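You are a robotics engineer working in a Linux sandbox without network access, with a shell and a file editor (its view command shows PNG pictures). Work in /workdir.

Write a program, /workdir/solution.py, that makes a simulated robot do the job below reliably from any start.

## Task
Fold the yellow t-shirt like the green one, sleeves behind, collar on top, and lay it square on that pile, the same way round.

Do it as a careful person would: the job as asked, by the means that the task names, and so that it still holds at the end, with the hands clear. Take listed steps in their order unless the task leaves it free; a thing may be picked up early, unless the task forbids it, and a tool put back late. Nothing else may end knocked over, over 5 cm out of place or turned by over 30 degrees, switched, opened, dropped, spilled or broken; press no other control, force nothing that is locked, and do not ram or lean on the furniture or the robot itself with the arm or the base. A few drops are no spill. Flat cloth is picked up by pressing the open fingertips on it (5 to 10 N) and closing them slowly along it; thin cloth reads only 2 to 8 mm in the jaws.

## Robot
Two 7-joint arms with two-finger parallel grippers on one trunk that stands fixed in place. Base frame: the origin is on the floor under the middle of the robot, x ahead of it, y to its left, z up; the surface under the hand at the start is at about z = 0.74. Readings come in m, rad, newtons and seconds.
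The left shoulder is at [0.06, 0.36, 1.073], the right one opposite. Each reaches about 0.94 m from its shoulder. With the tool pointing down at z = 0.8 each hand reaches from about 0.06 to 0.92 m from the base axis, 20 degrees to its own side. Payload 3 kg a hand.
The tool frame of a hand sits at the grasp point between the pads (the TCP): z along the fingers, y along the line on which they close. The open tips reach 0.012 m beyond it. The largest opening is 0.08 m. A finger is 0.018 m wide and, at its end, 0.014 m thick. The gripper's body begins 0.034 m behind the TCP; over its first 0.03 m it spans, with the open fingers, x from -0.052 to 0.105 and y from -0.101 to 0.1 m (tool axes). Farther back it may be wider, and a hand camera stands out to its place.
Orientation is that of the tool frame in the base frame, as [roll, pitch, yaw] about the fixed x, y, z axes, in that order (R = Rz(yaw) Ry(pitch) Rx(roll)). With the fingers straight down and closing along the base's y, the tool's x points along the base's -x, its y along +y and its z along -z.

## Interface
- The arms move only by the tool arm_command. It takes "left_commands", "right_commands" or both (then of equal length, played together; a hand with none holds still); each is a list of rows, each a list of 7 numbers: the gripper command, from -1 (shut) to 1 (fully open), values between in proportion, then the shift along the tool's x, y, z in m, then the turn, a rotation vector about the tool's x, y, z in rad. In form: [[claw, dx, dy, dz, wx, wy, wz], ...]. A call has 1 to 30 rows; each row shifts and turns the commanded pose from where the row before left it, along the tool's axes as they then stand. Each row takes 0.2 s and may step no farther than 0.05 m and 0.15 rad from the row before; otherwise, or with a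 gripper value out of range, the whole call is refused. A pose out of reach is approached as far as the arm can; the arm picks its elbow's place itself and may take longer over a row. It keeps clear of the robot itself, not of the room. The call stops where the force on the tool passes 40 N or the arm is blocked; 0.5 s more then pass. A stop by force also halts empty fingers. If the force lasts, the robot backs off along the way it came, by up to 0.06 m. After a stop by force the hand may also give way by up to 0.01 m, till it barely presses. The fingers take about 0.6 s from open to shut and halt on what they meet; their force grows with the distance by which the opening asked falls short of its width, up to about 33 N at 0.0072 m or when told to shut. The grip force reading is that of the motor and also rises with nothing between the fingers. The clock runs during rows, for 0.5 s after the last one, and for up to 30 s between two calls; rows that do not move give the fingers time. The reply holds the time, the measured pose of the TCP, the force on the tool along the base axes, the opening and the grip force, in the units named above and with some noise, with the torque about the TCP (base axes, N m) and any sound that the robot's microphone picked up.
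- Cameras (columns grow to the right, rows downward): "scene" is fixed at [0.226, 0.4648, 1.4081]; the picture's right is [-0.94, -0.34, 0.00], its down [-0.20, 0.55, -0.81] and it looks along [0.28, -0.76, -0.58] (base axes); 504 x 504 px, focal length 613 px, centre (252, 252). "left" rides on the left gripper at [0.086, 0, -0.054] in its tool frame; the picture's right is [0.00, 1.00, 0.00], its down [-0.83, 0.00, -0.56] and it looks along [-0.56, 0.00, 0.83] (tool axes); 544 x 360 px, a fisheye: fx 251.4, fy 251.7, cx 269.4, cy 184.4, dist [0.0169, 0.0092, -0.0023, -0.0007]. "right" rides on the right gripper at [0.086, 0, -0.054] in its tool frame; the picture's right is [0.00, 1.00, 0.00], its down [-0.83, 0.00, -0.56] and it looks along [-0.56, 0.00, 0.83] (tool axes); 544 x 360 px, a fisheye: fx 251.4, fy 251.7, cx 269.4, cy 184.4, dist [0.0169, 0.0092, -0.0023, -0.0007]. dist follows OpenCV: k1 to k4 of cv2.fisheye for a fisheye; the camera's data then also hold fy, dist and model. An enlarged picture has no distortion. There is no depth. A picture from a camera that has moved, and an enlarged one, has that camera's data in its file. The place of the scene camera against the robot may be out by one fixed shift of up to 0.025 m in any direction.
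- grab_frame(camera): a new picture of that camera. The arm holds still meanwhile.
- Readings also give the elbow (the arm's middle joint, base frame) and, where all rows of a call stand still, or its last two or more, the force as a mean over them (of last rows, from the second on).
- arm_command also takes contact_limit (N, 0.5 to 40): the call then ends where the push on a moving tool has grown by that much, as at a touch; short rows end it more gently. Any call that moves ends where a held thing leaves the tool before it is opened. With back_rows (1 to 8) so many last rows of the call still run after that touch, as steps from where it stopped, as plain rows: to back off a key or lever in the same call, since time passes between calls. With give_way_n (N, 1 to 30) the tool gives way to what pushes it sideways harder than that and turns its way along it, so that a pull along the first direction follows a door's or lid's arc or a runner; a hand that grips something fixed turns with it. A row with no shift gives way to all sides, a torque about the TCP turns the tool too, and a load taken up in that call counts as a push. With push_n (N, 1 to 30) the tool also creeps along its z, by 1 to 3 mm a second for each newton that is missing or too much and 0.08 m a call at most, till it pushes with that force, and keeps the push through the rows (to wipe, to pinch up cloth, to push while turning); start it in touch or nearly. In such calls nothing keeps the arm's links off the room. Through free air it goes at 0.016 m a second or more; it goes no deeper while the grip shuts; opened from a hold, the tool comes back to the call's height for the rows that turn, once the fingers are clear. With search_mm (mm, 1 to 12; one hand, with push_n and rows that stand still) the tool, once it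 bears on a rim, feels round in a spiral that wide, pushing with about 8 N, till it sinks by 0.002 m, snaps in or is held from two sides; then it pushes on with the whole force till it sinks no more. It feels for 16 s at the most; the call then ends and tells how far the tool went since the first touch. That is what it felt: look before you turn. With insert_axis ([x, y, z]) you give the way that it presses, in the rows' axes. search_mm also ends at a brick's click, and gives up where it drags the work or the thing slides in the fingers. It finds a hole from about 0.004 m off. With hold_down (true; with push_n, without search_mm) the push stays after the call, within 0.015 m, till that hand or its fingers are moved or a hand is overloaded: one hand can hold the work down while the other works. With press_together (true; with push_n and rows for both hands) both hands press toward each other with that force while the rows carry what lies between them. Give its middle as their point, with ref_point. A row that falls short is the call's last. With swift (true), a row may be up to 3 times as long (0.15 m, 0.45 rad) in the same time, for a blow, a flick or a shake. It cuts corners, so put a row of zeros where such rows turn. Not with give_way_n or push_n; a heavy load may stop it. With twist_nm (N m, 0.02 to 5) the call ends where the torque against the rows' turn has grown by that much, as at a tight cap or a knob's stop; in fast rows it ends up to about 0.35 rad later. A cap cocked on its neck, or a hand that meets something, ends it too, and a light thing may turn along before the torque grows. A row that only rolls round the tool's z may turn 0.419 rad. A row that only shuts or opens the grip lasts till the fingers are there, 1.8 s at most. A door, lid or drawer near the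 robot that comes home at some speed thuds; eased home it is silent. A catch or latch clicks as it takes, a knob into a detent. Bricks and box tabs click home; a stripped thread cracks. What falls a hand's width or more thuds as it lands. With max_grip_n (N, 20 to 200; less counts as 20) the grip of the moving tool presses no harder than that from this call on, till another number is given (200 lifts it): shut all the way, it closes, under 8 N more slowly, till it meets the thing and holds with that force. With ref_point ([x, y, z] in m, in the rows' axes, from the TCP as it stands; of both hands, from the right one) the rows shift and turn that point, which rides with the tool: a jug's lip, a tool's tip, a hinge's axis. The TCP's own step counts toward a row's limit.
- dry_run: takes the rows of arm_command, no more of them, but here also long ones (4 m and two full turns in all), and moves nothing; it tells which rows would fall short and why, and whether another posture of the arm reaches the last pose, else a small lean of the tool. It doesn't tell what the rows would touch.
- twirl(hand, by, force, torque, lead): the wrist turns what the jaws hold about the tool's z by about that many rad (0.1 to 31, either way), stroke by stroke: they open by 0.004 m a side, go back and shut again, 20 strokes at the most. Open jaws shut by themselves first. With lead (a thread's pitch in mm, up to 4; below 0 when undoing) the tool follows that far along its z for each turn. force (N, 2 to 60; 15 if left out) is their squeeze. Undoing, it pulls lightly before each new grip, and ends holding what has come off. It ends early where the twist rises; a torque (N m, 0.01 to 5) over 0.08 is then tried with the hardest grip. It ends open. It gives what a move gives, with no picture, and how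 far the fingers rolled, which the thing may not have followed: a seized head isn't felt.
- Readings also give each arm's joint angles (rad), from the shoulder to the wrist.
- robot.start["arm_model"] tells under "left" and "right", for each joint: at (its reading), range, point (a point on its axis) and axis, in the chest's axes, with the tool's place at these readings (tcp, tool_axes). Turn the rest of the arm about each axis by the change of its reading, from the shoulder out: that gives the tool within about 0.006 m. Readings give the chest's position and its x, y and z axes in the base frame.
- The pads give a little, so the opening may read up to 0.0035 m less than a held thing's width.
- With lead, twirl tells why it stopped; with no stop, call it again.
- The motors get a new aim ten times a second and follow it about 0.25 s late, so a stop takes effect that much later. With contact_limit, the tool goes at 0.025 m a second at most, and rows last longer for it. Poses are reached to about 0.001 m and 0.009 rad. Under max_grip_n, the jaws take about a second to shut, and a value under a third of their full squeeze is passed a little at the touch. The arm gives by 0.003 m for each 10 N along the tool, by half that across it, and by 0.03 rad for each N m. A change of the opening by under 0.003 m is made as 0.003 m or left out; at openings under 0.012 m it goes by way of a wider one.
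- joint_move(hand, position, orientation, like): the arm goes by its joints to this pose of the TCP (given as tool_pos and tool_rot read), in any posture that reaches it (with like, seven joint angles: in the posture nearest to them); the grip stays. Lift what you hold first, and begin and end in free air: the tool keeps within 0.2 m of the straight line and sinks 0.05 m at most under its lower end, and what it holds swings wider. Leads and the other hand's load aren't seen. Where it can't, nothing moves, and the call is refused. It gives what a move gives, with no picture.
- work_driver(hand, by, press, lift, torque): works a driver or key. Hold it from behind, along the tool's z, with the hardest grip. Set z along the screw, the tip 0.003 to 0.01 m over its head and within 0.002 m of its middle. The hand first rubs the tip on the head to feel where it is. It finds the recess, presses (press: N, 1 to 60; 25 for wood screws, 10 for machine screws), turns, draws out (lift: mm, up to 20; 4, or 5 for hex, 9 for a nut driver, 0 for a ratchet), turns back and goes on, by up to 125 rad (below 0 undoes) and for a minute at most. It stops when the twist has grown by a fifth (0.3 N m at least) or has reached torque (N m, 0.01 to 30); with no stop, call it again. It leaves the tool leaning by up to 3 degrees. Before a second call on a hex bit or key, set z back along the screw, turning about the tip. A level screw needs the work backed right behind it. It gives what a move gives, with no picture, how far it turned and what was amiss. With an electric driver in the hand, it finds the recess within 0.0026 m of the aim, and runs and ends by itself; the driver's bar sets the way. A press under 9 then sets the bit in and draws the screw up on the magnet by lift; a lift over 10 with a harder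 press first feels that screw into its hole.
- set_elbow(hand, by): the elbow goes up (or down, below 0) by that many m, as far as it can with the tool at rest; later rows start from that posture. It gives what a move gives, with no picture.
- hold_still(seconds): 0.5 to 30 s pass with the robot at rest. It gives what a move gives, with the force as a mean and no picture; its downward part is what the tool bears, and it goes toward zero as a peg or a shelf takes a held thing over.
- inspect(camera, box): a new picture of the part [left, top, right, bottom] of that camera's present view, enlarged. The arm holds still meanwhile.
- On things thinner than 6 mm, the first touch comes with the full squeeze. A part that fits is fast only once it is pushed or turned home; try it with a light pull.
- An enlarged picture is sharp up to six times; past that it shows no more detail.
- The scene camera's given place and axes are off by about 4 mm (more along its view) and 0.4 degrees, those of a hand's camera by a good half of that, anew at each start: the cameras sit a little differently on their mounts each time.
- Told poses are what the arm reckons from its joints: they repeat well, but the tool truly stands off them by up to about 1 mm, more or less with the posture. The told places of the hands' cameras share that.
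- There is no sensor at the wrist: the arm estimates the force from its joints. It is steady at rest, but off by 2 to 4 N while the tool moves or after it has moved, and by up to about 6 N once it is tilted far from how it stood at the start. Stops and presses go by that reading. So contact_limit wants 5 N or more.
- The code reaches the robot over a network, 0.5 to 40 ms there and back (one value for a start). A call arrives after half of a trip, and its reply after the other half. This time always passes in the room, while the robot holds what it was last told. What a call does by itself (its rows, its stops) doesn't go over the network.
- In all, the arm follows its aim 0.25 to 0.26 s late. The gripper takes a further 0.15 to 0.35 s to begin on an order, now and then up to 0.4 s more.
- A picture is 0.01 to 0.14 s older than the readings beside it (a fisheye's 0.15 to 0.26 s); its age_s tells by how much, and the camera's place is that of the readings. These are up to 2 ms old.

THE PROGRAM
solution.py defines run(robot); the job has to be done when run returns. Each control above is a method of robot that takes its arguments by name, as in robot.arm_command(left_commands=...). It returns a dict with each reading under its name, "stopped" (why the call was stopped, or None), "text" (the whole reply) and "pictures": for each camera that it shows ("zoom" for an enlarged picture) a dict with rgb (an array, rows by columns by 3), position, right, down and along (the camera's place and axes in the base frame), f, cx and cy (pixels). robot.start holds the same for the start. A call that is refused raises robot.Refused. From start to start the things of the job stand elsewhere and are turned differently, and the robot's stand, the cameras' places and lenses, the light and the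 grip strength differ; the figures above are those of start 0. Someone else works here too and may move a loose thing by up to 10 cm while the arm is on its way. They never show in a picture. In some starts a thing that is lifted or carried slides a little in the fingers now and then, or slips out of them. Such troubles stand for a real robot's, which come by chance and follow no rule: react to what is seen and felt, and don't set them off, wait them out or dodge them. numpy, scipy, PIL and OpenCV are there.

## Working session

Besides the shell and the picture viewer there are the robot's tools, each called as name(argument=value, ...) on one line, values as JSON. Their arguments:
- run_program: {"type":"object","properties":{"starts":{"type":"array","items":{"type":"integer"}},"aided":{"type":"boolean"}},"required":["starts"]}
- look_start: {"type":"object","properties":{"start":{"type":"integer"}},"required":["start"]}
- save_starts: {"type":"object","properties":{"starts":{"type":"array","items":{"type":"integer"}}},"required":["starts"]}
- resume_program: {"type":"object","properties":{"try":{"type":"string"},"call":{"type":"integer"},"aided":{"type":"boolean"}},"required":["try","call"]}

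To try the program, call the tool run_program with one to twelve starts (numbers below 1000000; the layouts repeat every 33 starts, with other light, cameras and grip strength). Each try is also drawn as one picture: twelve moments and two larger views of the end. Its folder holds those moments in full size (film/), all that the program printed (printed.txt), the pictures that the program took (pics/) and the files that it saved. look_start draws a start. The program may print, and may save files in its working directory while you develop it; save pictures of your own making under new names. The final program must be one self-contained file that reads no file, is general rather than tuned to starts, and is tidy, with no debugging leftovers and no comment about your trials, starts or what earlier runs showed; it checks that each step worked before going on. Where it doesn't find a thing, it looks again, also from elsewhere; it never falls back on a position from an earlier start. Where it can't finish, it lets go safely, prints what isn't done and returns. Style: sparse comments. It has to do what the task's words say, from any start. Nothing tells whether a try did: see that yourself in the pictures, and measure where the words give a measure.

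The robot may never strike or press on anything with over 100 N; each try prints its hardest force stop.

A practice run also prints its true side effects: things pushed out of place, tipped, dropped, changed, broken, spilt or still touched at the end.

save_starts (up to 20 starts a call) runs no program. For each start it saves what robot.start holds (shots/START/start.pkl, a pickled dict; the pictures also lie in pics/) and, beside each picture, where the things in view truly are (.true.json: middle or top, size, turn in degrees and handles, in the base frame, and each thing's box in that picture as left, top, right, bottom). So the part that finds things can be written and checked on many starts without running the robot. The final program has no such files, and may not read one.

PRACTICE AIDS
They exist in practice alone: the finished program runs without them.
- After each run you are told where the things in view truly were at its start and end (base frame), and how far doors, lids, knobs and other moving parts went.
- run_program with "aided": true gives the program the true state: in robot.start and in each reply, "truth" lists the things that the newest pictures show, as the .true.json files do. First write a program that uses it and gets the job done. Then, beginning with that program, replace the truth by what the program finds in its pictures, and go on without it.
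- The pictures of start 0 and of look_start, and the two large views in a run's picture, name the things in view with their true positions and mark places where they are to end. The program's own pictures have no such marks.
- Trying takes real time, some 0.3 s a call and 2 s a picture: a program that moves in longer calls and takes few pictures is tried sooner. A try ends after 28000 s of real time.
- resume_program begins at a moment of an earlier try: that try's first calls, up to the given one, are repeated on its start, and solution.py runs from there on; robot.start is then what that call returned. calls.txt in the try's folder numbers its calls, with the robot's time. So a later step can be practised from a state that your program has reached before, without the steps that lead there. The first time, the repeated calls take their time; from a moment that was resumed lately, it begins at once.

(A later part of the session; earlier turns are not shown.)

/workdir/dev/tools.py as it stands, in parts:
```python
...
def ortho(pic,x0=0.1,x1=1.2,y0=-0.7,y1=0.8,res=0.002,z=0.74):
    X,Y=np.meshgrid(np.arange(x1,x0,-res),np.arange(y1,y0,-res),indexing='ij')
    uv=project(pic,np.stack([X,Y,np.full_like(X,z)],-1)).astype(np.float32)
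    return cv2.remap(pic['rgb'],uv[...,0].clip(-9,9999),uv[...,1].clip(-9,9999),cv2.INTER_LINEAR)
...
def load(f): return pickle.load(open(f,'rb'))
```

```bash
cd /workdir; cat dev/am.py | cut -c1-300; cat dev/x1.py; cat dev/rigid2.py; cat dev/ed.py; cat dev/lg.sh; cat dev/xv.py; cat dev/sv.py; cat dev/pv.py; cat dev/pk.py; cat dev/tools.py; ls runs; ls dev
```

```text
ARM_MODEL = {'left': {'at': [0.55885, -0.02653, 0.06824, 2.22268, 0.00262, 0.94562, 0.6264], 'range': [[-2.86234, 2.86234], [-1.72788, 1.72788], [-2.86234, 2.86234], [0.10472, 3.03687], [-2.86234, 2.86234], [-0.57596, 3.12414], [-3.64774, 2.07694]], 'point': [[0.06, 0.36, 0.0], [0.06, 0.36, 0.0], [0


def resumed(robot):
    if "arm_model" not in robot.start:
        robot.start["arm_model"] = ARM_MODEL
    g = Rig(robot)
    site = Site.__new__(Site)
    k = min(STATES, key=lambda k: abs(k - robot.start["clock"]))
    site.edge, site.wall, site.high, pile, site.shirt = STATES[k]
    site.pile, site.home, site.line, g.wall = Frame(pile[:2], np.radians(pile[2])), None, max(site.edge + 0.16, 0.48), site.wall
    return g, site


STATES = {192.5: (0.288, -0.588, 0.41, (0.564, -0.272, -21.8), np.array([0.54, 0.16])),
          267.8: (0.288, -0.638, 0.36, (0.495, -0.361, -10.3), np.array([0.53, 0.12]))}


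def run(robot):
    g, site = resumed(robot)
    try:
        stack(g, site)
        flaw(g, site)
        g.picture("scene", tag="end")
    except Trouble as why:
        note("TROUBLE", why)


def run(robot):
    global TABLE, view, neckline, plan_lay, check_hold, pinch, PILE_TOP
    g = Rig(robot)
    site = Site(g)
    find_pile(g, site)
    st = {}
    TABLE, PILE_TOP = 0.82, 0.862
    check_hold = lambda *a: None
    pinch_pose.__defaults__ = (BITE, TABLE)
    def view(g, site, tag=""):
        x, y = site.shirt
        y = np.clip(y, site.wall + 0.38, 0.25)
        g.hurry({h: ([np.clip(x, 0.48, 0.62), y + SIDE[h] * 0.17, 1.17], outward(h), 1.0) for h in HANDS})
        g.untwist()
        return filled(st["F"].out(st["pat"])), []
    def neckline(pics, F, z=0):
        return 0.0 if st["front"] and not st.get("turned") else None
    real_plan = plan_lay
    def plan_lay(g, site, source, grips, free, then):
        P, length, angle, held = r = real_plan(g, site, source, grips, free, then)
        st["F"] = Frame(P[0] - held[0] @ Frame([0, 0], angle).axes, angle)
        st["front"] = True if free == 0 else st["front"] == (held[0, 1] * grips[0][0, 1] > 0)
        st["turned"] = free != 0
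        st["pat"] = np.c_[PATTERN[:, 0].clip(0.055), PATTERN[:, 1]] if free else PATTERN
        return r
    def pinch(g, spots, width=BITE, top=0):
        top = TABLE + 0.002
        g.hurry({h: ([*p, top + 0.12], R, -0.1) for h, (p, R) in spots.items()})
        g.route({h: ([*p, top + 0.014],) for h, (p, R) in spots.items()}, slack=0.03)
        g.log("  pinch")
        return True
    x, y = np.clip(site.edge + 0.42, 0.74, 0.83), min((site.low + site.high) / 2, site.low + 0.32)
    for k, front in ((1, True), (-1, False)):
        try:
            site.shirt = np.array([0.5, 0.1])
            g.hurry({h: ([0.5, y + SIDE[h] * 0.23, 0.9], outward(h), 1.0) for h in HANDS})
            spread(g, site)
            F = Frame([0, 0], k * 0.72)
            pat = np.vstack([HALF[:10], HALF[6:0:-1] * [1, -1]]) * [1, k]
            F = Frame(np.array([x, y]) - F.out(np.array([[0.436, 0.159 * k], [0.138, -0.243 * k]])).mean(0), F.angle)
            st.update(F=F, pat=pat, front=front, turned=False)
            spots = flatten(g, site, range(5))
            tuck_near_side(g, site, spots)
            st.update(F=Frame([max(0.44, site.edge + 0.03) + FOLD, strip_place(site)], np.pi / 2), pat=folded(1))
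            tuck_far_side(g, site)
            st.update(pat=folded(1, -1))
            if front:
                continue
            P = take_shoulders(g, site)
            real, site.pile = site.pile, Frame(pile_goal(site), site.pile.angle)
            lift_strip(g, site, P)
            TABLE, PILE_TOP = 0.74, 0.782
            hang, lower, upper = doubling(site.pile, norm(P[0] - P[1]) + TAUT)
            g.route(*hang, *lower, *upper[:-1], speed=0.2, slack=0.03)
            g.log("legs")
            g.hurry({"left": (g.pos("left") + [0, 0.2, 0.2],), "right": (g.pos("right") + [0, 0.04, 0.15],)})
        except Trouble as e:
            note("TROUBLE", e)
            let_go(g, site)
    g.log("end")
class Ed:
    def __init__(s,f='/workdir/dev/sol.py'): s.f=f; s.s=open(f).read()
    def rep(s,a,b,cnt=1):
        assert s.s.count(a)>=1,a
        s.s=s.s.replace(a,b,cnt)
    def between(s,a,b,new):
        i=s.s.index(a); j=s.s.index(b,i); s.s=s.s[:i]+new+s.s[j:]
    def save(s): open(s.f,'w').write(s.s)
#!/bin/bash
# lg.sh run start...
r=$1; shift
for s in "$@"; do echo "=== $s"; grep -v -e '^   pile ' -e '^   swing' -e 'every row is in' -e '^free goal' -e '^site' -e '^goal' runs/${r}_start$s/log.txt | sed -e 's/ w0[.0-9]*//g' -e 's/ F\[[^]]*\]//' -e 's/\[ /[/g; s/  */ /g' | cut -c1-${W:-210}; done
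"""final-step montage: xv.py run..."""
from dev.tools import *
import sys,re
ims=[];lab=[];W=480
for r in sys.argv[1:]:
    fs=sorted(glob.glob(f'runs/{r}/v*.pkl'))
    k=max(i for i,f in enumerate(fs) if 'strip_rz' in f)
    for f in fs[k+1:]:
        p=load(f)
        if 'pile_r.' in f or 'turned' in f: continue
        if 'pile_rz' in f:
            t=[t for t in p['truth'] if 'green' in t['name']] or [t for t in p['truth'] if 'yellow' in t['name']]
            cx,cy=t[0]['centre'][:2]
            ims.append(ortho(p,cx-0.17,cx+0.17,cy-0.17,cy+0.17,0.34/W,0.795)[:W,:W,::-1].copy())
        else:
            im=p['rgb']; n=max(im.shape); c=np.zeros((n,n,3),np.uint8); c[:im.shape[0],:im.shape[1]]=im
            ims.append(cv2.resize(c[...,::-1],(W,W),interpolation=cv2.INTER_AREA))
        lab.append(f[5:-4])
cv2.imwrite('dev/m1.png',mont(ims,4,W,lab))
"""ortho montage of the two-hand views of runs: sv.py cols width run[:lo-hi]..."""
from dev.tools import *
import sys
cols,w=int(sys.argv[1]),int(sys.argv[2])
ims=[];lab=[]
for r in sys.argv[3:]:
    lo,hi=0,999
    if ':' in r: r,p=r.split(':'); lo,hi=map(int,p.split('-'))
    for f in sorted(glob.glob(f'runs/{r}/v*_rz.pkl')):
        n=int(f.split('/')[-1][1:4]); tag=f.split('_')[-2]
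        if not lo<=n<=hi or tag in('pile',) or (tag=='trail' and 'T' not in sys.argv[0]+__import__('os').environ.get('T','')): continue
        p=load(f); im=ortho(p,0.25,0.95,-0.25,0.45,0.7/w,z=0.745)
        ims.append(im[:w,:w,::-1].copy()); lab.append(r.split('start')[1]+' '+str(n)+' '+tag)
cv2.imwrite('dev/m1.png',mont(ims,cols,w,lab))
"""raw montage of pictures: pv.py cols width glob..."""
from dev.tools import *
import sys
cols,w=int(sys.argv[1]),int(sys.argv[2])
ims=[];lab=[]
for g in sys.argv[3:]:
  for f in sorted(glob.glob('runs/'+g+'.pkl')):
    im=load(f)['rgb']; n=max(im.shape); c=np.zeros((n,n,3),np.uint8); c[:im.shape[0],:im.shape[1]]=im
    ims.append(cv2.resize(c[...,::-1],(w,w),interpolation=cv2.INTER_AREA)); lab.append(f[5:-4])
cv2.imwrite('dev/m1.png',mont(ims,cols,w,lab))
"""packet close-up: pk.py cx cy z files..."""
from dev.tools import *
import sys
cx,cy,z=map(float,sys.argv[1:4]); ims=[]
for f in sys.argv[4:]:
    im=ortho(load(f),cx-0.16,cx+0.16,cy-0.16,cy+0.16,0.0006,z)[...,::-1].copy()
    a,b=int(0.0945/0.0006),int(0.1145/0.0006); c=im.shape[0]//2
    cv2.rectangle(im,(c-a,c-b),(c+a,c+b),(255,0,0),1); ims.append(im)
cv2.imwrite('dev/m1.png',np.hstack(ims))
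import sys; sys.path.insert(0,'/workdir/dev')
from base import *
from mont import mont
import glob
def ortho(pic,x0=0.1,x1=1.2,y0=-0.7,y1=0.8,res=0.002,z=0.74):
    X,Y=np.meshgrid(np.arange(x1,x0,-res),np.arange(y1,y0,-res),indexing='ij')
    uv=project(pic,np.stack([X,Y,np.full_like(X,z)],-1)).astype(np.float32)
    return cv2.remap(pic['rgb'],uv[...,0].clip(-9,9999),uv[...,1].clip(-9,9999),cv2.INTER_LINEAR)
def grid(im,x1=1.2,y1=0.8,res=0.002):
    im=im.copy()
    for x in np.arange(0,1.3,0.1):
        r=int(round((x1-x)/res)); cv2.line(im,(0,r),(im.shape[1],r),(255,255,255) if abs(x-0.5)>0.01 else (255,0,0),1)
    for y in np.arange(-0.8,0.9,0.1):
        c=int(round((y1-y)/res)); cv2.line(im,(c,0),(c,im.shape[0]),(255,255,255) if abs(y)>0.01 else (255,0,0),1)
    return im
def save(f,im): cv2.imwrite(f,im[...,::-1])
def load(f): return pickle.load(open(f,'rb'))
003_start4
004_start25
004_start4
004_start6
004_start9
005_start11
005_start16
005_start25
005_start28
005_start4
005_start5
005_start6
005_start9
006_start10
006_start11
006_start13
006_start16
006_start2
006_start25
006_start28
006_start3
006_start4
006_start5
006_start6
006_start9
007_start2
008_start25
009_start25
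010_start25
011_start2
012_start25
013_start25
014_start25
014_start8
015_start25
015_start8
016_start12
016_start21
017_start25
018_start0
018_start1
018_start11
018_start14
018_start17
018_start18
018_start22
018_start25
018_start26
018_start32
018_start7
018_start8
019_start0
019_start11
020_start0
020_start1
020_start11
020_start14
020_start17
020_start18
020_start22
020_start25
020_start26
020_start32
020_start7
020_start8
021_start0
021_start1
021_start14
021_start18
021_start22
021_start26
021_start8
021_start9
022_start0
022_start1
022_start11
022_start14
022_start18
022_start25
022_start8
022_start9
023_start10
023_start2
023_start25
023_start3
023_start4
023_start5
023_start6
023_start9
024_start0
024_start1
024_start14
024_start18
024_start25
024_start5
024_start8
024_start9
025_start0
025_start1
025_start12
025_start14
025_start25
025_start3
025_start7
025_start8
026_start0
026_start1
026_start12
026_start2
026_start3
026_start5
026_start7
026_start9
027_start9
am.py
base.py
data.py
e1.py
e10.py
e11.py
e12.py
e2.py
e3.py
e4.py
e5.py
e6.py
e7.py
e8.py
e9.py
ed.py
fake.py
flat023.pkl
ikt.py
kin.py
lay.py
lg.sh
m1.png
m2.png
mont.py
p1.py
p2.py
p3.py
p4.py
p5.py
p6.py
pk.py
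pv.py
rigid.py
rigid2.py
sol.py
sol_v1.py
sol_v2.py
sol_v3.py
sv.py
t1.py
t2.py
t3.py
t4.py
t5.py
t6.py
t7.py
t8.py
tools.py
vis.py
x1.py
xv.py
zv.py
```

```bash
cd /workdir; cat runs/027_start9/log.txt | cut -c1-400; cat runs/027_start9/printed.txt | cut -c1-600; ls runs/027_start9; python3 -m dev.xv 027_start9
```

```text
strip t=193.3/6 | l [0.54 0.33 1.17] F[-0.1, 0.9, 0.5] w0.0797 | r [ 0.54 -0.01  1.17] F[1.5, 0.7, -2.2] w0.0797 el -0.3 arm -0.41
   neck 0.039 -0.005
strip 0.452 [0.54, -0.061] 89.922 widths [0.193, 0.183, 0.178, 0.175, 0.175] bare/stray cm2 0.36 0.0
  spots [[0.228, -0.059], [0.228, 0.059]]
  near t=198.4/17 | l [0.601 0.167 0.759] F[-1.4, 0.9, 4.8] w0.0637 | r [0.482 0.168 0.758] F[-0.3, 1.1, 5.1] w0.0635 el -0.12 arm -0.251
  shut t=202.2/45 | l [0.6   0.167 0.759] F[-0.1, -0.1, 6.6] w0.0079 | r [0.482 0.168 0.758] F[0.2, 2.7, 3.9] w0.007 el -0.12 arm -0.212
  hung t=205.9/73 | l [0.602 0.015 1.017] F[-0.1, -0.1, 0.4] w0.0074 | r [0.48  0.017 1.018] F[1.9, 0.6, -0.8] w0.0067 el -0.29 arm -0.395
  turned t=208.6/97 | l [ 0.638 -0.014  1.119] F[-1.3, -0.6, -0.5] w0.007 | r [ 0.592 -0.128  1.12 ] F[1.6, 0.7, -0.6] w0.0065 el -0.33 arm -0.448
  pile seen None [0.564, -0.272]
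  upper t=217.4/180 | l [ 0.504 -0.182  0.808] F[-0.3, -0.7, 0.5] w0.007 | r [ 0.458 -0.295  0.808] F[0.8, 3.2, -0.3] w0.0063 el -0.17 arm -0.498
   swing [-0.084, -0.133, 0.328, 1.883, 0.045, 1.386, 1.73]
   neck 0.004 -0.004
packet edges [-0.002, 0.017, -0.011, 0.013] bare/stray 0.0 0.0 neck None [{'name': 'yellow t-shirt', 'centre': [0.564, -0.269, 0.794], 'corners': [[0.438, -0.321, 0.804], [0.616, -0.401, 0.781], [0.691, -0.199, 0.798], [0.5, -0.156, 0.808]], 'top_z': 0.816, 'own_corners': [[0.679, -0.221, 0.786], [0.63, -0.341, 0.791], [0.608, -0.277, 0.796], [0.605, -0.306, 0.802]], 'lies_open': 0.3, 'neck': [0.6
calls.txt
film
film.png
log.txt
pics
printed.txt
solution.py
v001_strip_l.pkl
v002_strip_r.pkl
v003_strip_lz.pkl
v004_strip_rz.pkl
v005_hung_l.pkl
v006_hung_r.pkl
v007_turned_l.pkl
v008_turned_r.pkl
v009_lower_l.pkl
v010_lower_r.pkl
v011_lower_s.pkl
v012_upper_l.pkl
v013_upper_r.pkl
v014_upper_s.pkl
v015_pile_r.pkl
v016_pile_rz.pkl
v017_end_s.pkl
```

View /workdir/dev/m1.png

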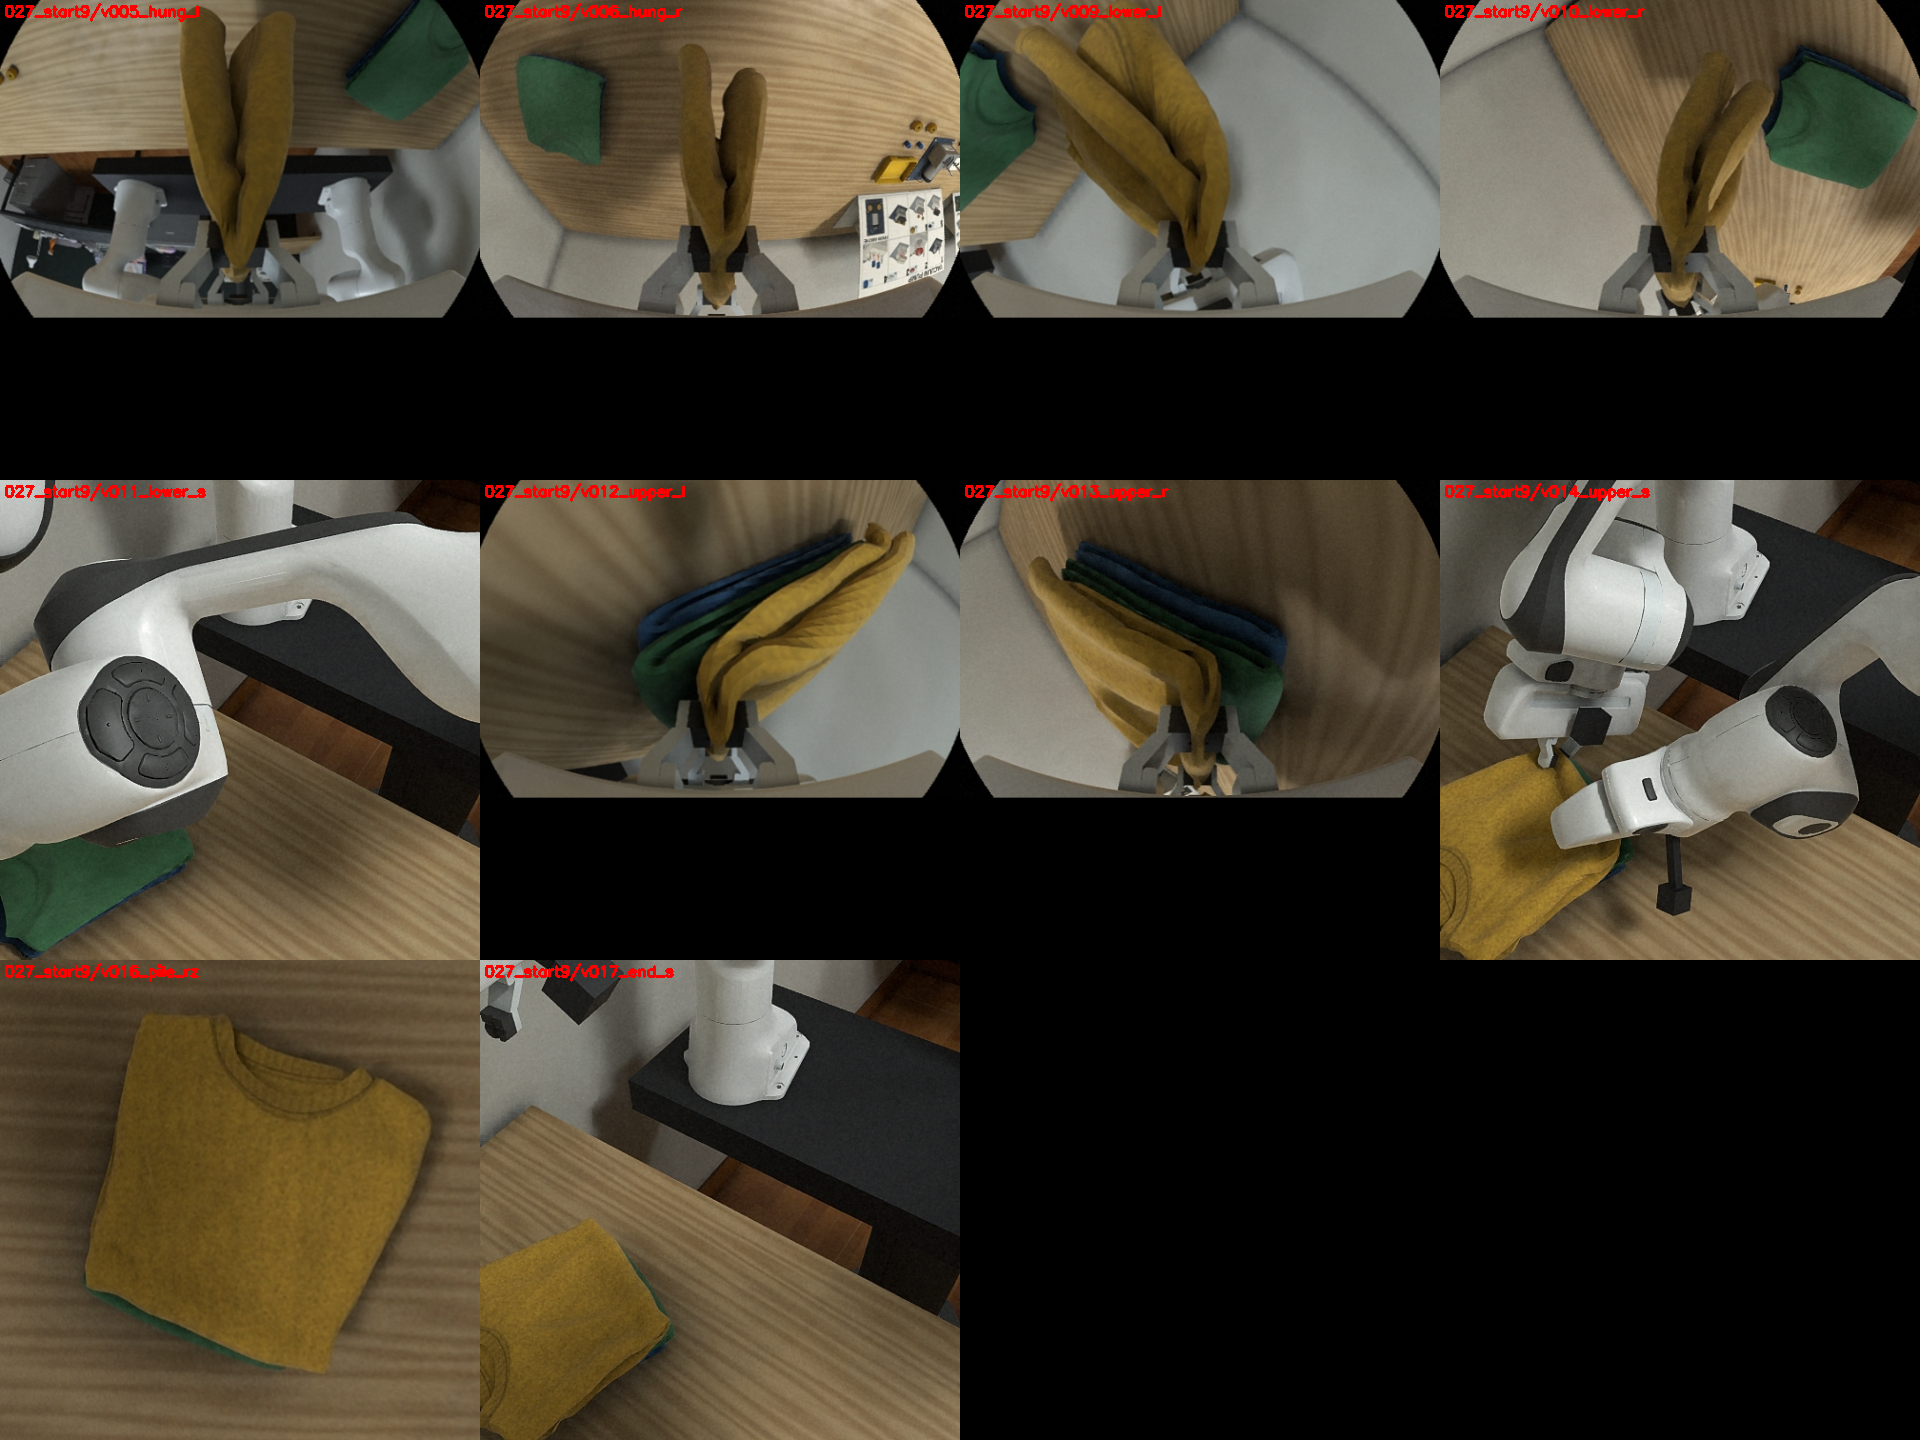

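```bash
cd /workdir; grep -h -e '^strip' -e '^one' -e TROUBLE -e neck runs/026_start0/log.txt | cut -c1-170; echo; for s in 1 2 3 5 7 9 12; do echo == $s; grep -h -e '^strip [0-9]' -e '^one [0-9]' -e '^pile' -e '^stroke' -e '^site' runs/026_start$s/log.txt | cut -c1-190; done; grep -h near runs/026_start*/log.txt | sed -e 's/.*| l//' | python3 -c "
import sys,re
for l in sys.stdin:
    m=re.findall(r'\[\s*([-\d.]+)\s+([-\d.]+)\s+([-\d.]+)\s*\] F\[([-\d.]+), ([-\d.]+), ([-\d.]+)\]',l)
    print(' '.join(f'{float(a[2]):.3f}:{float(a[5]):.1f}' for a in m if float(a[2])<0.8),end=' | ')
"
```

```text
   neck 0.013 -0.012
   neck 0.006 0.005
   neck 0.04 0.005
   neck 0.005 0.004
   neck 0.039 0.005
one t=212.4/1692 | l [0.614 0.304 1.17 ] F[0.1, -1.0, -1.0] w0.0798 | r [ 0.613 -0.036  1.17 ] F[0.2, -0.6, 0.4] w0.0795 el -0.26 arm -0.376
   neck 0.039 -0.015
one 0.577 [0.525, -0.085] 88.856 sides [0.101, 0.096, 0.098, 0.097, 0.101] bare/stray cm2 0.16 6.2
strip t=232.3/1904 | l [0.532 0.304 1.169] F[0.6, -1.3, -1.0] w0.0798 | r [ 0.53  -0.037  1.17 ] F[2.7, -1.3, -1.7] w0.0801 el -0.31 arm -0.419
   neck 0.039 -0.023
strip 0.394 [0.516, -0.086] 89.203 widths [0.185, 0.175, 0.171, 0.174, 0.171] bare/stray cm2 2.92 0.2
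TROUBLE the side folds are untidy
   neck 0.006 0.006
   neck 0.006 -0.001
   neck 0.006 0.0
   neck 0.04 0.005
   neck 0.003 0.001
   neck 0.038 -0.007
one t=483.5/3262 | l [0.612 0.304 1.17 ] F[1.2, -1.6, -0.4] w0.0798 | r [ 0.612 -0.036  1.172] F[0.4, -0.4, -0.6] w0.0801 el -0.27 arm -0.387
   neck 0.04 -0.013
one 0.427 [0.525, -0.094] 87.879 sides [0.094, 0.096, 0.099, 0.098, 0.096] bare/stray cm2 36.8 0.92
strip t=504.4/3418 | l [0.534 0.293 1.17 ] F[1.4, -2.9, -0.2] w0.0798 | r [ 0.534 -0.047  1.169] F[2.0, -0.4, -1.8] w0.0801 el -0.31 arm -0.423
   neck 0.028 -0.019
strip 0.33 [0.522, -0.108] 89.994 widths [0.177, 0.168, 0.171, 0.173, 0.168] bare/stray cm2 10.88 0.0
strip t=530.5/3470 | l [0.522 0.289 1.17 ] F[1.2, -2.0, 0.3] w0.0798 | r [ 0.522 -0.051  1.17 ] F[0.1, -1.4, 0.1] w0.0801 el -0.32 arm -0.452
   neck 0.025 -0.017
strip 0.331 [0.525, -0.109] 90.114 widths [0.175, 0.169, 0.17, 0.173, 0.169] bare/stray cm2 11.96 0.0

== 1
site 0.428 -0.624 0.372 [0.652, -0.455] [0.699, -0.158]
pile [0.645, -0.435] 35.835 wall -0.64 0.10899999737739563 [([0.641, -0.439], 34.0), ([0.645, -0.434], 32.0)]
one 0.605 [0.552, -0.097] 88.926 sides [0.097, 0.097, 0.098, 0.097, 0.097] bare/stray cm2 0.08 0.08
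strip 0.471 [0.549, -0.102] 89.875 widths [0.189, 0.181, 0.175, 0.171, 0.165] bare/stray cm2 5.04 0.0
pile [0.645, -0.435] 35.568 wall -0.64 0.1120000034570694 [([0.641, -0.439], 34.0), ([0.645, -0.434], 32.0)]
stroke [0.677, -0.549] [-0.267, 0.964] 0.109 -54.432
pile [0.602, -0.339] 39.945 wall -0.64 0.08699999749660492 [([0.598, -0.342], 39.0), ([0.607, -0.348], 37.0)]
strip 0.472 [0.549, -0.102] 89.815 widths [0.189, 0.181, 0.177, 0.171, 0.165] bare/stray cm2 4.84 0.0
== 2
site 0.286 -0.632 0.364 [0.496, -0.427] [0.51, -0.221]
pile [0.497, -0.421] -14.453 wall -0.638 0.08699999749660492 [([0.493, -0.422], -16.0), ([0.503, -0.422], -19.0)]
one 0.554 [0.533, -0.099] 90.608 sides [0.098, 0.095, 0.092, 0.09, 0.087] bare/stray cm2 0.32 1.68
strip 0.543 [0.524, -0.102] 88.709 widths [0.187, 0.187, 0.187, 0.181, 0.179] bare/stray cm2 0.0 0.0
pile [0.497, -0.422] -14.591 wall -0.638 0.10100000351667404 [([0.493, -0.422], -16.0), ([0.503, -0.422], -19.0)]
stroke [0.497, -0.537] [0.005, 1.0] 0.06 -104.591
pile [0.495, -0.361] -10.286 wall -0.638 0.0860000029206276 [([0.491, -0.361], -12.0), ([0.503, -0.375], -14.0)]
strip 0.539 [0.527, -0.101] 88.762 widths [0.187, 0.185, 0.185, 0.181, 0.176] bare/stray cm2 0.0 0.0
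== 3
site 0.236 -0.53 0.462 [0.524, -0.329] [0.461, -0.048]
pile [0.523, -0.322] 20.767 wall -0.536 0.10599999874830246 [([0.517, -0.325], 19.0), ([0.526, -0.315], 17.0)]
one 0.536 [0.54, -0.046] 91.365 sides [0.098, 0.094, 0.092, 0.095, 0.101] bare/stray cm2 0.8 2.56
strip 0.4 [0.543, -0.047] 92.946 widths [0.196, 0.181, 0.176, 0.168, 0.168] bare/stray cm2 5.4 0.0
pile [0.523, -0.323] 20.849 wall -0.538 0.0989999994635582 [([0.517, -0.325], 19.0), ([0.526, -0.315], 17.0)]
stroke [0.547, -0.433] [-0.212, 0.977] 0.076 -69.151
pile [0.497, -0.253] 25.992 wall -0.538 0.08399999886751175 [([0.491, -0.254], 25.0), ([0.503, -0.26], 23.0)]
strip 0.403 [0.541, -0.047] 92.505 widths [0.196, 0.182, 0.174, 0.168, 0.168] bare/stray cm2 5.2 0.0
== 5
site 0.288 -0.534 0.456 [0.582, -0.322] [0.532, -0.085]
pile [0.578, -0.309] 17.947 wall -0.534 0.10199999809265137 [([0.575, -0.316], 16.0), ([0.585, -0.305], 14.0)]
one 0.465 [0.542, -0.046] 89.163 sides [0.099, 0.096, 0.095, 0.096, 0.103] bare/stray cm2 22.4 0.8
strip 0.428 [0.54, -0.048] 90.924 widths [0.188, 0.177, 0.173, 0.165, 0.169] bare/stray cm2 4.24 0.0
pile [0.579, -0.311] 17.793 wall -0.534 0.10300000011920929 [([0.575, -0.316], 16.0), ([0.585, -0.305], 14.0)]
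stroke [0.58, -0.428] [-0.011, 1.0] 0.06 -72.207
pile [0.567, -0.25] 21.676 wall -0.534 0.08799999952316284 [([0.564, -0.255], 20.0), ([0.575, -0.258], 18.0)]
strip 0.431 [0.544, -0.048] 90.844 widths [0.187, 0.179, 0.173, 0.168, 0.169] bare/stray cm2 3.68 0.0
== 7
site 0.288 -0.582 0.416 [0.547, -0.437] [0.557, -0.103]
pile [0.544, -0.421] 20.273 wall -0.588 0.10499999672174454 [([0.539, -0.424], 19.0), ([0.547, -0.414], 16.0)]
one 0.533 [0.542, -0.111] 89.985 sides [0.097, 0.093, 0.093, 0.097, 0.097] bare/stray cm2 1.24 0.84
strip 0.35 [0.539, -0.123] 91.582 widths [0.193, 0.173, 0.172, 0.171, 0.168] bare/stray cm2 12.92 0.0
pile [0.545, -0.421] 20.431 wall -0.588 0.13099999725818634 [([0.539, -0.424], 19.0), ([0.547, -0.414], 16.0)]
stroke [0.562, -0.534] [-0.156, 0.988] 0.106 -69.569
pile [0.517, -0.32] 25.666 wall -0.588 0.0860000029206276 [([0.51, -0.323], 24.0), ([0.522, -0.329], 22.0)]
strip 0.351 [0.54, -0.124] 91.767 widths [0.193, 0.175, 0.175, 0.171, 0.167] bare/stray cm2 13.04 0.0
== 9
site 0.288 -0.58 0.41 [0.555, -0.359] [0.544, -0.086]
pile [0.548, -0.359] -25.774 wall -0.588 0.0949999988079071 [([0.543, -0.357], -27.0), ([0.552, -0.353], -29.0)]
one 0.534 [0.544, -0.055] 89.635 sides [0.098, 0.097, 0.097, 0.096, 0.102] bare/stray cm2 19.4 0.68
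strip 0.448 [0.538, -0.061] 90.193 widths [0.191, 0.183, 0.178, 0.178, 0.175] bare/stray cm2 0.76 0.0
pile [0.548, -0.358] -25.801 wall -0.588 0.10100000351667404 [([0.543, -0.357], -27.0), ([0.552, -0.353], -29.0)]
stroke [0.53, -0.474] [0.15, 0.989] 0.091 -115.801
pile [0.564, -0.272] -21.799 wall -0.588 0.08900000154972076 [([0.56, -0.269], -23.0), ([0.567, -0.277], -25.0)]
strip 0.443 [0.541, -0.059] 90.105 widths [0.193, 0.181, 0.177, 0.175, 0.175] bare/stray cm2 0.48 0.0
== 12
site 0.338 -0.53 0.464 [0.565, -0.375] [0.546, -0.046]
pile [0.557, -0.367] -1.61 wall -0.538 0.11100000143051147 [([0.557, -0.366], -3.0), ([0.567, -0.366], -5.0)]
one 0.541 [0.542, -0.093] 89.978 sides [0.095, 0.095, 0.097, 0.1, 0.098] bare/stray cm2 2.16 1.08
strip 0.462 [0.541, -0.1] 91.404 widths [0.193, 0.184, 0.179, 0.179, 0.17] bare/stray cm2 1.4 0.0
pile [0.557, -0.367] -1.487 wall -0.536 0.10599999874830246 [([0.557, -0.366], -3.0), ([0.567, -0.366], -5.0)]
stroke [0.56, -0.479] [-0.024, 1.0] 0.09 -91.487
pile [0.549, -0.277] 2.538 wall -0.536 0.08299999684095383 [([0.548, -0.277], 2.0), ([0.562, -0.284], 0.0)]
strip 0.454 [0.542, -0.099] 91.231 widths [0.193, 0.183, 0.178, 0.177, 0.17] bare/stray cm2 1.92 0.0
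0.766:4.5 | 0.756:0.8 | 0.775:0.0 0.758:4.3 | 0.765:0.8 | 0.775:-0.8 0.755:3.7 | 0.755:2.4 0.755:3.5 | 0.755:2.1 0.755:2.9 | 0.755:3.2 0.755:2.9 | 0.755:3.5 0.755:2.7 | 0.765:0.4 | 0.755:2.0 | 0.755:2.6 | 0.776:0.1 0.756:2.6 | 0.766:1.6 | 0.764:1.0 | 0.776:0.6 0.755:2.5 | 0.754:6.0 0.754:5.8 | 0.755:2.0 0.755:2.7 | 0.755:2.6 0.755:2.7 | 0.756:7.6 0.755:2.4 | 0.758:3.3 0.757:-0.4 | 0.769:5.3 | 0.755:2.6 | 0.774:-0.4 0.755:7.7 | 0.765:-0.6 | 0.769:-1.5 | 0.772:-1.3 0.756:3.3 | 0.755:2.4 0.755:4.5 | 0.755:2.6 0.755:4.0 | 0.755:2.2 0.755:2.2 | 0.755:3.0 0.755:3.9 | 0.758:0.8 0.757:4.0 | 0.766:1.1 | 0.756:2.0 | 0.773:-0.2 0.755:5.9 | 0.763:0.2 | 0.765:0.8 | 0.755:3.8 | 0.776:-0.2 0.755:1.1 | 0.755:2.0 0.755:3.0 | 0.755:1.7 0.755:3.2 | 0.755:5.9 0.755:6.9 | 0.756:1.2 0.755:4.0 | 0.758:2.0 0.758:2.6 | 0.769:4.2 | 0.756:3.9 | 0.774:-0.2 0.755:2.0 | 0.765:1.3 | 0.756:1.7 | 0.755:2.5 | 0.774:0.8 0.755:1.9 | 0.754:4.4 0.755:3.2 | 0.755:3.1 0.755:1.7 | 0.755:3.1 0.755:3.0 | 0.757:3.0 0.757:2.0 | 0.767:0.3 | 0.756:1.6 | 0.776:-2.1 0.756:0.7 | 0.755:1.8 0.755:1.7 | 0.756:4.7 0.755:3.2 | 0.755:5.1 0.758:0.7 | 0.755:5.9 0.755:4.3 | 0.755:5.8 0.755:1.9 | 0.758:3.3 0.757:1.3 | 0.765:1.5 | 0.755:2.2 | 0.775:-0.3 0.755:4.4 | 0.755:3.7 0.755:2.7 | 0.755:3.8 0.755:3.8 | 0.755:3.7 0.755:3.6 | 0.755:7.2 0.755:3.9 | 0.758:6.8 0.758:3.2 | 0.766:2.2 | 0.755:0.8 | 0.775:-0.3 0.755:1.6 | 0.755:3.7 0.755:4.5 | 0.755:5.8 0.755:2.8 | 0.755:2.9 0.755:4.5 | 0.755:3.8 0.755:2.4 | 0.756:5.3 0.755:2.5 | 0.755:9.0 0.755:7.6 | 0.758:3.2 0.757:3.3 | 0.766:1.5 | 0.756:1.3 | 0.774:0.0 0.756:0.7 | 0.755:2.8 0.755:5.7 | 0.755:6.7 0.755:7.0 | 0.756:6.0 0.755:4.0 | 0.755:2.6 0.755:1.1 | 0.757:3.3 0.758:3.1 | 
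```

```bash
cd /workdir; for s in 0 1 2 3 5 7 9 12; do echo == $s; grep -h -B1 -e '^strip [0-9]' -e '^one [0-9]' runs/026_start$s/log.txt | grep -v '^--' | cut -c1-130 | head -4; done; python3 - <<'E'
from dev.tools import *
for s in (0,9):
    f=sorted(glob.glob(f'runs/026_start{s}/v*strip_rz.pkl'))[0]
    print(f,[t for t in load(f)['truth'] if 'yellow t' in t['name']])
E
python3 - <<'E'
from dev.tools import *
ims=[];lab=[]
for s in (0,1,2,3,5,7,9,12):
    fs=sorted(glob.glob(f'runs/026_start{s}/v*_rz.pkl'))
    k=min(i for i,f in enumerate(fs) if 'strip' in f)
    for f in fs[k-2:k+1]:
        p=load(f); im=ortho(p,0.35,0.85,-0.2,0.45,0.65/400,z=0.745)
        ims.append(im[:300,:400,::-1].copy()); lab.append(f[9:-4])
rows=[np.hstack(ims[i:i+6]) for i in range(0,24,6)]
cv2.imwrite('dev/m1.png',np.vstack(rows))
E
```

```text
== 0
   neck 0.039 -0.015
one 0.577 [0.525, -0.085] 88.856 sides [0.101, 0.096, 0.098, 0.097, 0.101] bare/stray cm2 0.16 6.2
   neck 0.039 -0.023
strip 0.394 [0.516, -0.086] 89.203 widths [0.185, 0.175, 0.171, 0.174, 0.171] bare/stray cm2 2.92 0.2
== 1
   neck 0.039 0.002
one 0.605 [0.552, -0.097] 88.926 sides [0.097, 0.097, 0.098, 0.097, 0.097] bare/stray cm2 0.08 0.08
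   neck 0.038 -0.0
strip 0.471 [0.549, -0.102] 89.875 widths [0.189, 0.181, 0.175, 0.171, 0.165] bare/stray cm2 5.04 0.0
== 2
   neck 0.039 -0.007
one 0.554 [0.533, -0.099] 90.608 sides [0.098, 0.095, 0.092, 0.09, 0.087] bare/stray cm2 0.32 1.68
   neck 0.037 -0.011
strip 0.543 [0.524, -0.102] 88.709 widths [0.187, 0.187, 0.187, 0.181, 0.179] bare/stray cm2 0.0 0.0
== 3
   neck 0.038 -0.003
one 0.536 [0.54, -0.046] 91.365 sides [0.098, 0.094, 0.092, 0.095, 0.101] bare/stray cm2 0.8 2.56
   neck 0.04 -0.004
strip 0.4 [0.543, -0.047] 92.946 widths [0.196, 0.181, 0.176, 0.168, 0.168] bare/stray cm2 5.4 0.0
== 5
   neck 0.04 0.007
one 0.465 [0.542, -0.046] 89.163 sides [0.099, 0.096, 0.095, 0.096, 0.103] bare/stray cm2 22.4 0.8
   neck 0.04 0.002
strip 0.428 [0.54, -0.048] 90.924 widths [0.188, 0.177, 0.173, 0.165, 0.169] bare/stray cm2 4.24 0.0
== 7
   neck 0.039 -0.004
one 0.533 [0.542, -0.111] 89.985 sides [0.097, 0.093, 0.093, 0.097, 0.097] bare/stray cm2 1.24 0.84
   neck 0.038 -0.002
strip 0.35 [0.539, -0.123] 91.582 widths [0.193, 0.173, 0.172, 0.171, 0.168] bare/stray cm2 12.92 0.0
== 9
   neck 0.039 -0.002
one 0.534 [0.544, -0.055] 89.635 sides [0.098, 0.097, 0.097, 0.096, 0.102] bare/stray cm2 19.4 0.68
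   neck 0.039 -0.004
strip 0.448 [0.538, -0.061] 90.193 widths [0.191, 0.183, 0.178, 0.178, 0.175] bare/stray cm2 0.76 0.0
== 12
   neck 0.039 -0.005
one 0.541 [0.542, -0.093] 89.978 sides [0.095, 0.095, 0.097, 0.1, 0.098] bare/stray cm2 2.16 1.08
   neck 0.039 -0.006
strip 0.462 [0.541, -0.1] 91.404 widths [0.193, 0.184, 0.179, 0.179, 0.17] bare/stray cm2 1.4 0.0
runs/026_start0/v038_strip_rz.pkl [{'name': 'yellow t-shirt', 'centre': [0.527, 0.116, 0.749], 'corners': [[0.463, 0.342, 0.748], [0.439, -0.054, 0.76], [0.612, -0.078, 0.752], [0.607, 0.354, 0.747]], 'top_z': 0.772, 'own_corners': [[0.556, 0.343, 0.742], [0.468, 0.328, 0.742], [0.535, 0.013, 0.741], [0.561, 0.004, 0.741]], 'lies_open': 0.51, 'neck': [0.544, -0.073, 0.744]}]
runs/026_start9/v032_strip_rz.pkl [{'name': 'yellow t-shirt', 'centre': [0.541, 0.144, 0.748], 'corners': [[0.465, 0.375, 0.742], [0.443, -0.031, 0.751], [0.632, -0.036, 0.748], [0.621, 0.379, 0.759]], 'top_z': 0.769, 'own_corners': [[0.593, 0.372, 0.742], [0.52, 0.36, 0.742], [0.559, 0.037, 0.741], [0.52, 0.035, 0.745]], 'lies_open': 0.52, 'neck': [0.545, -0.042, 0.742]}]
```

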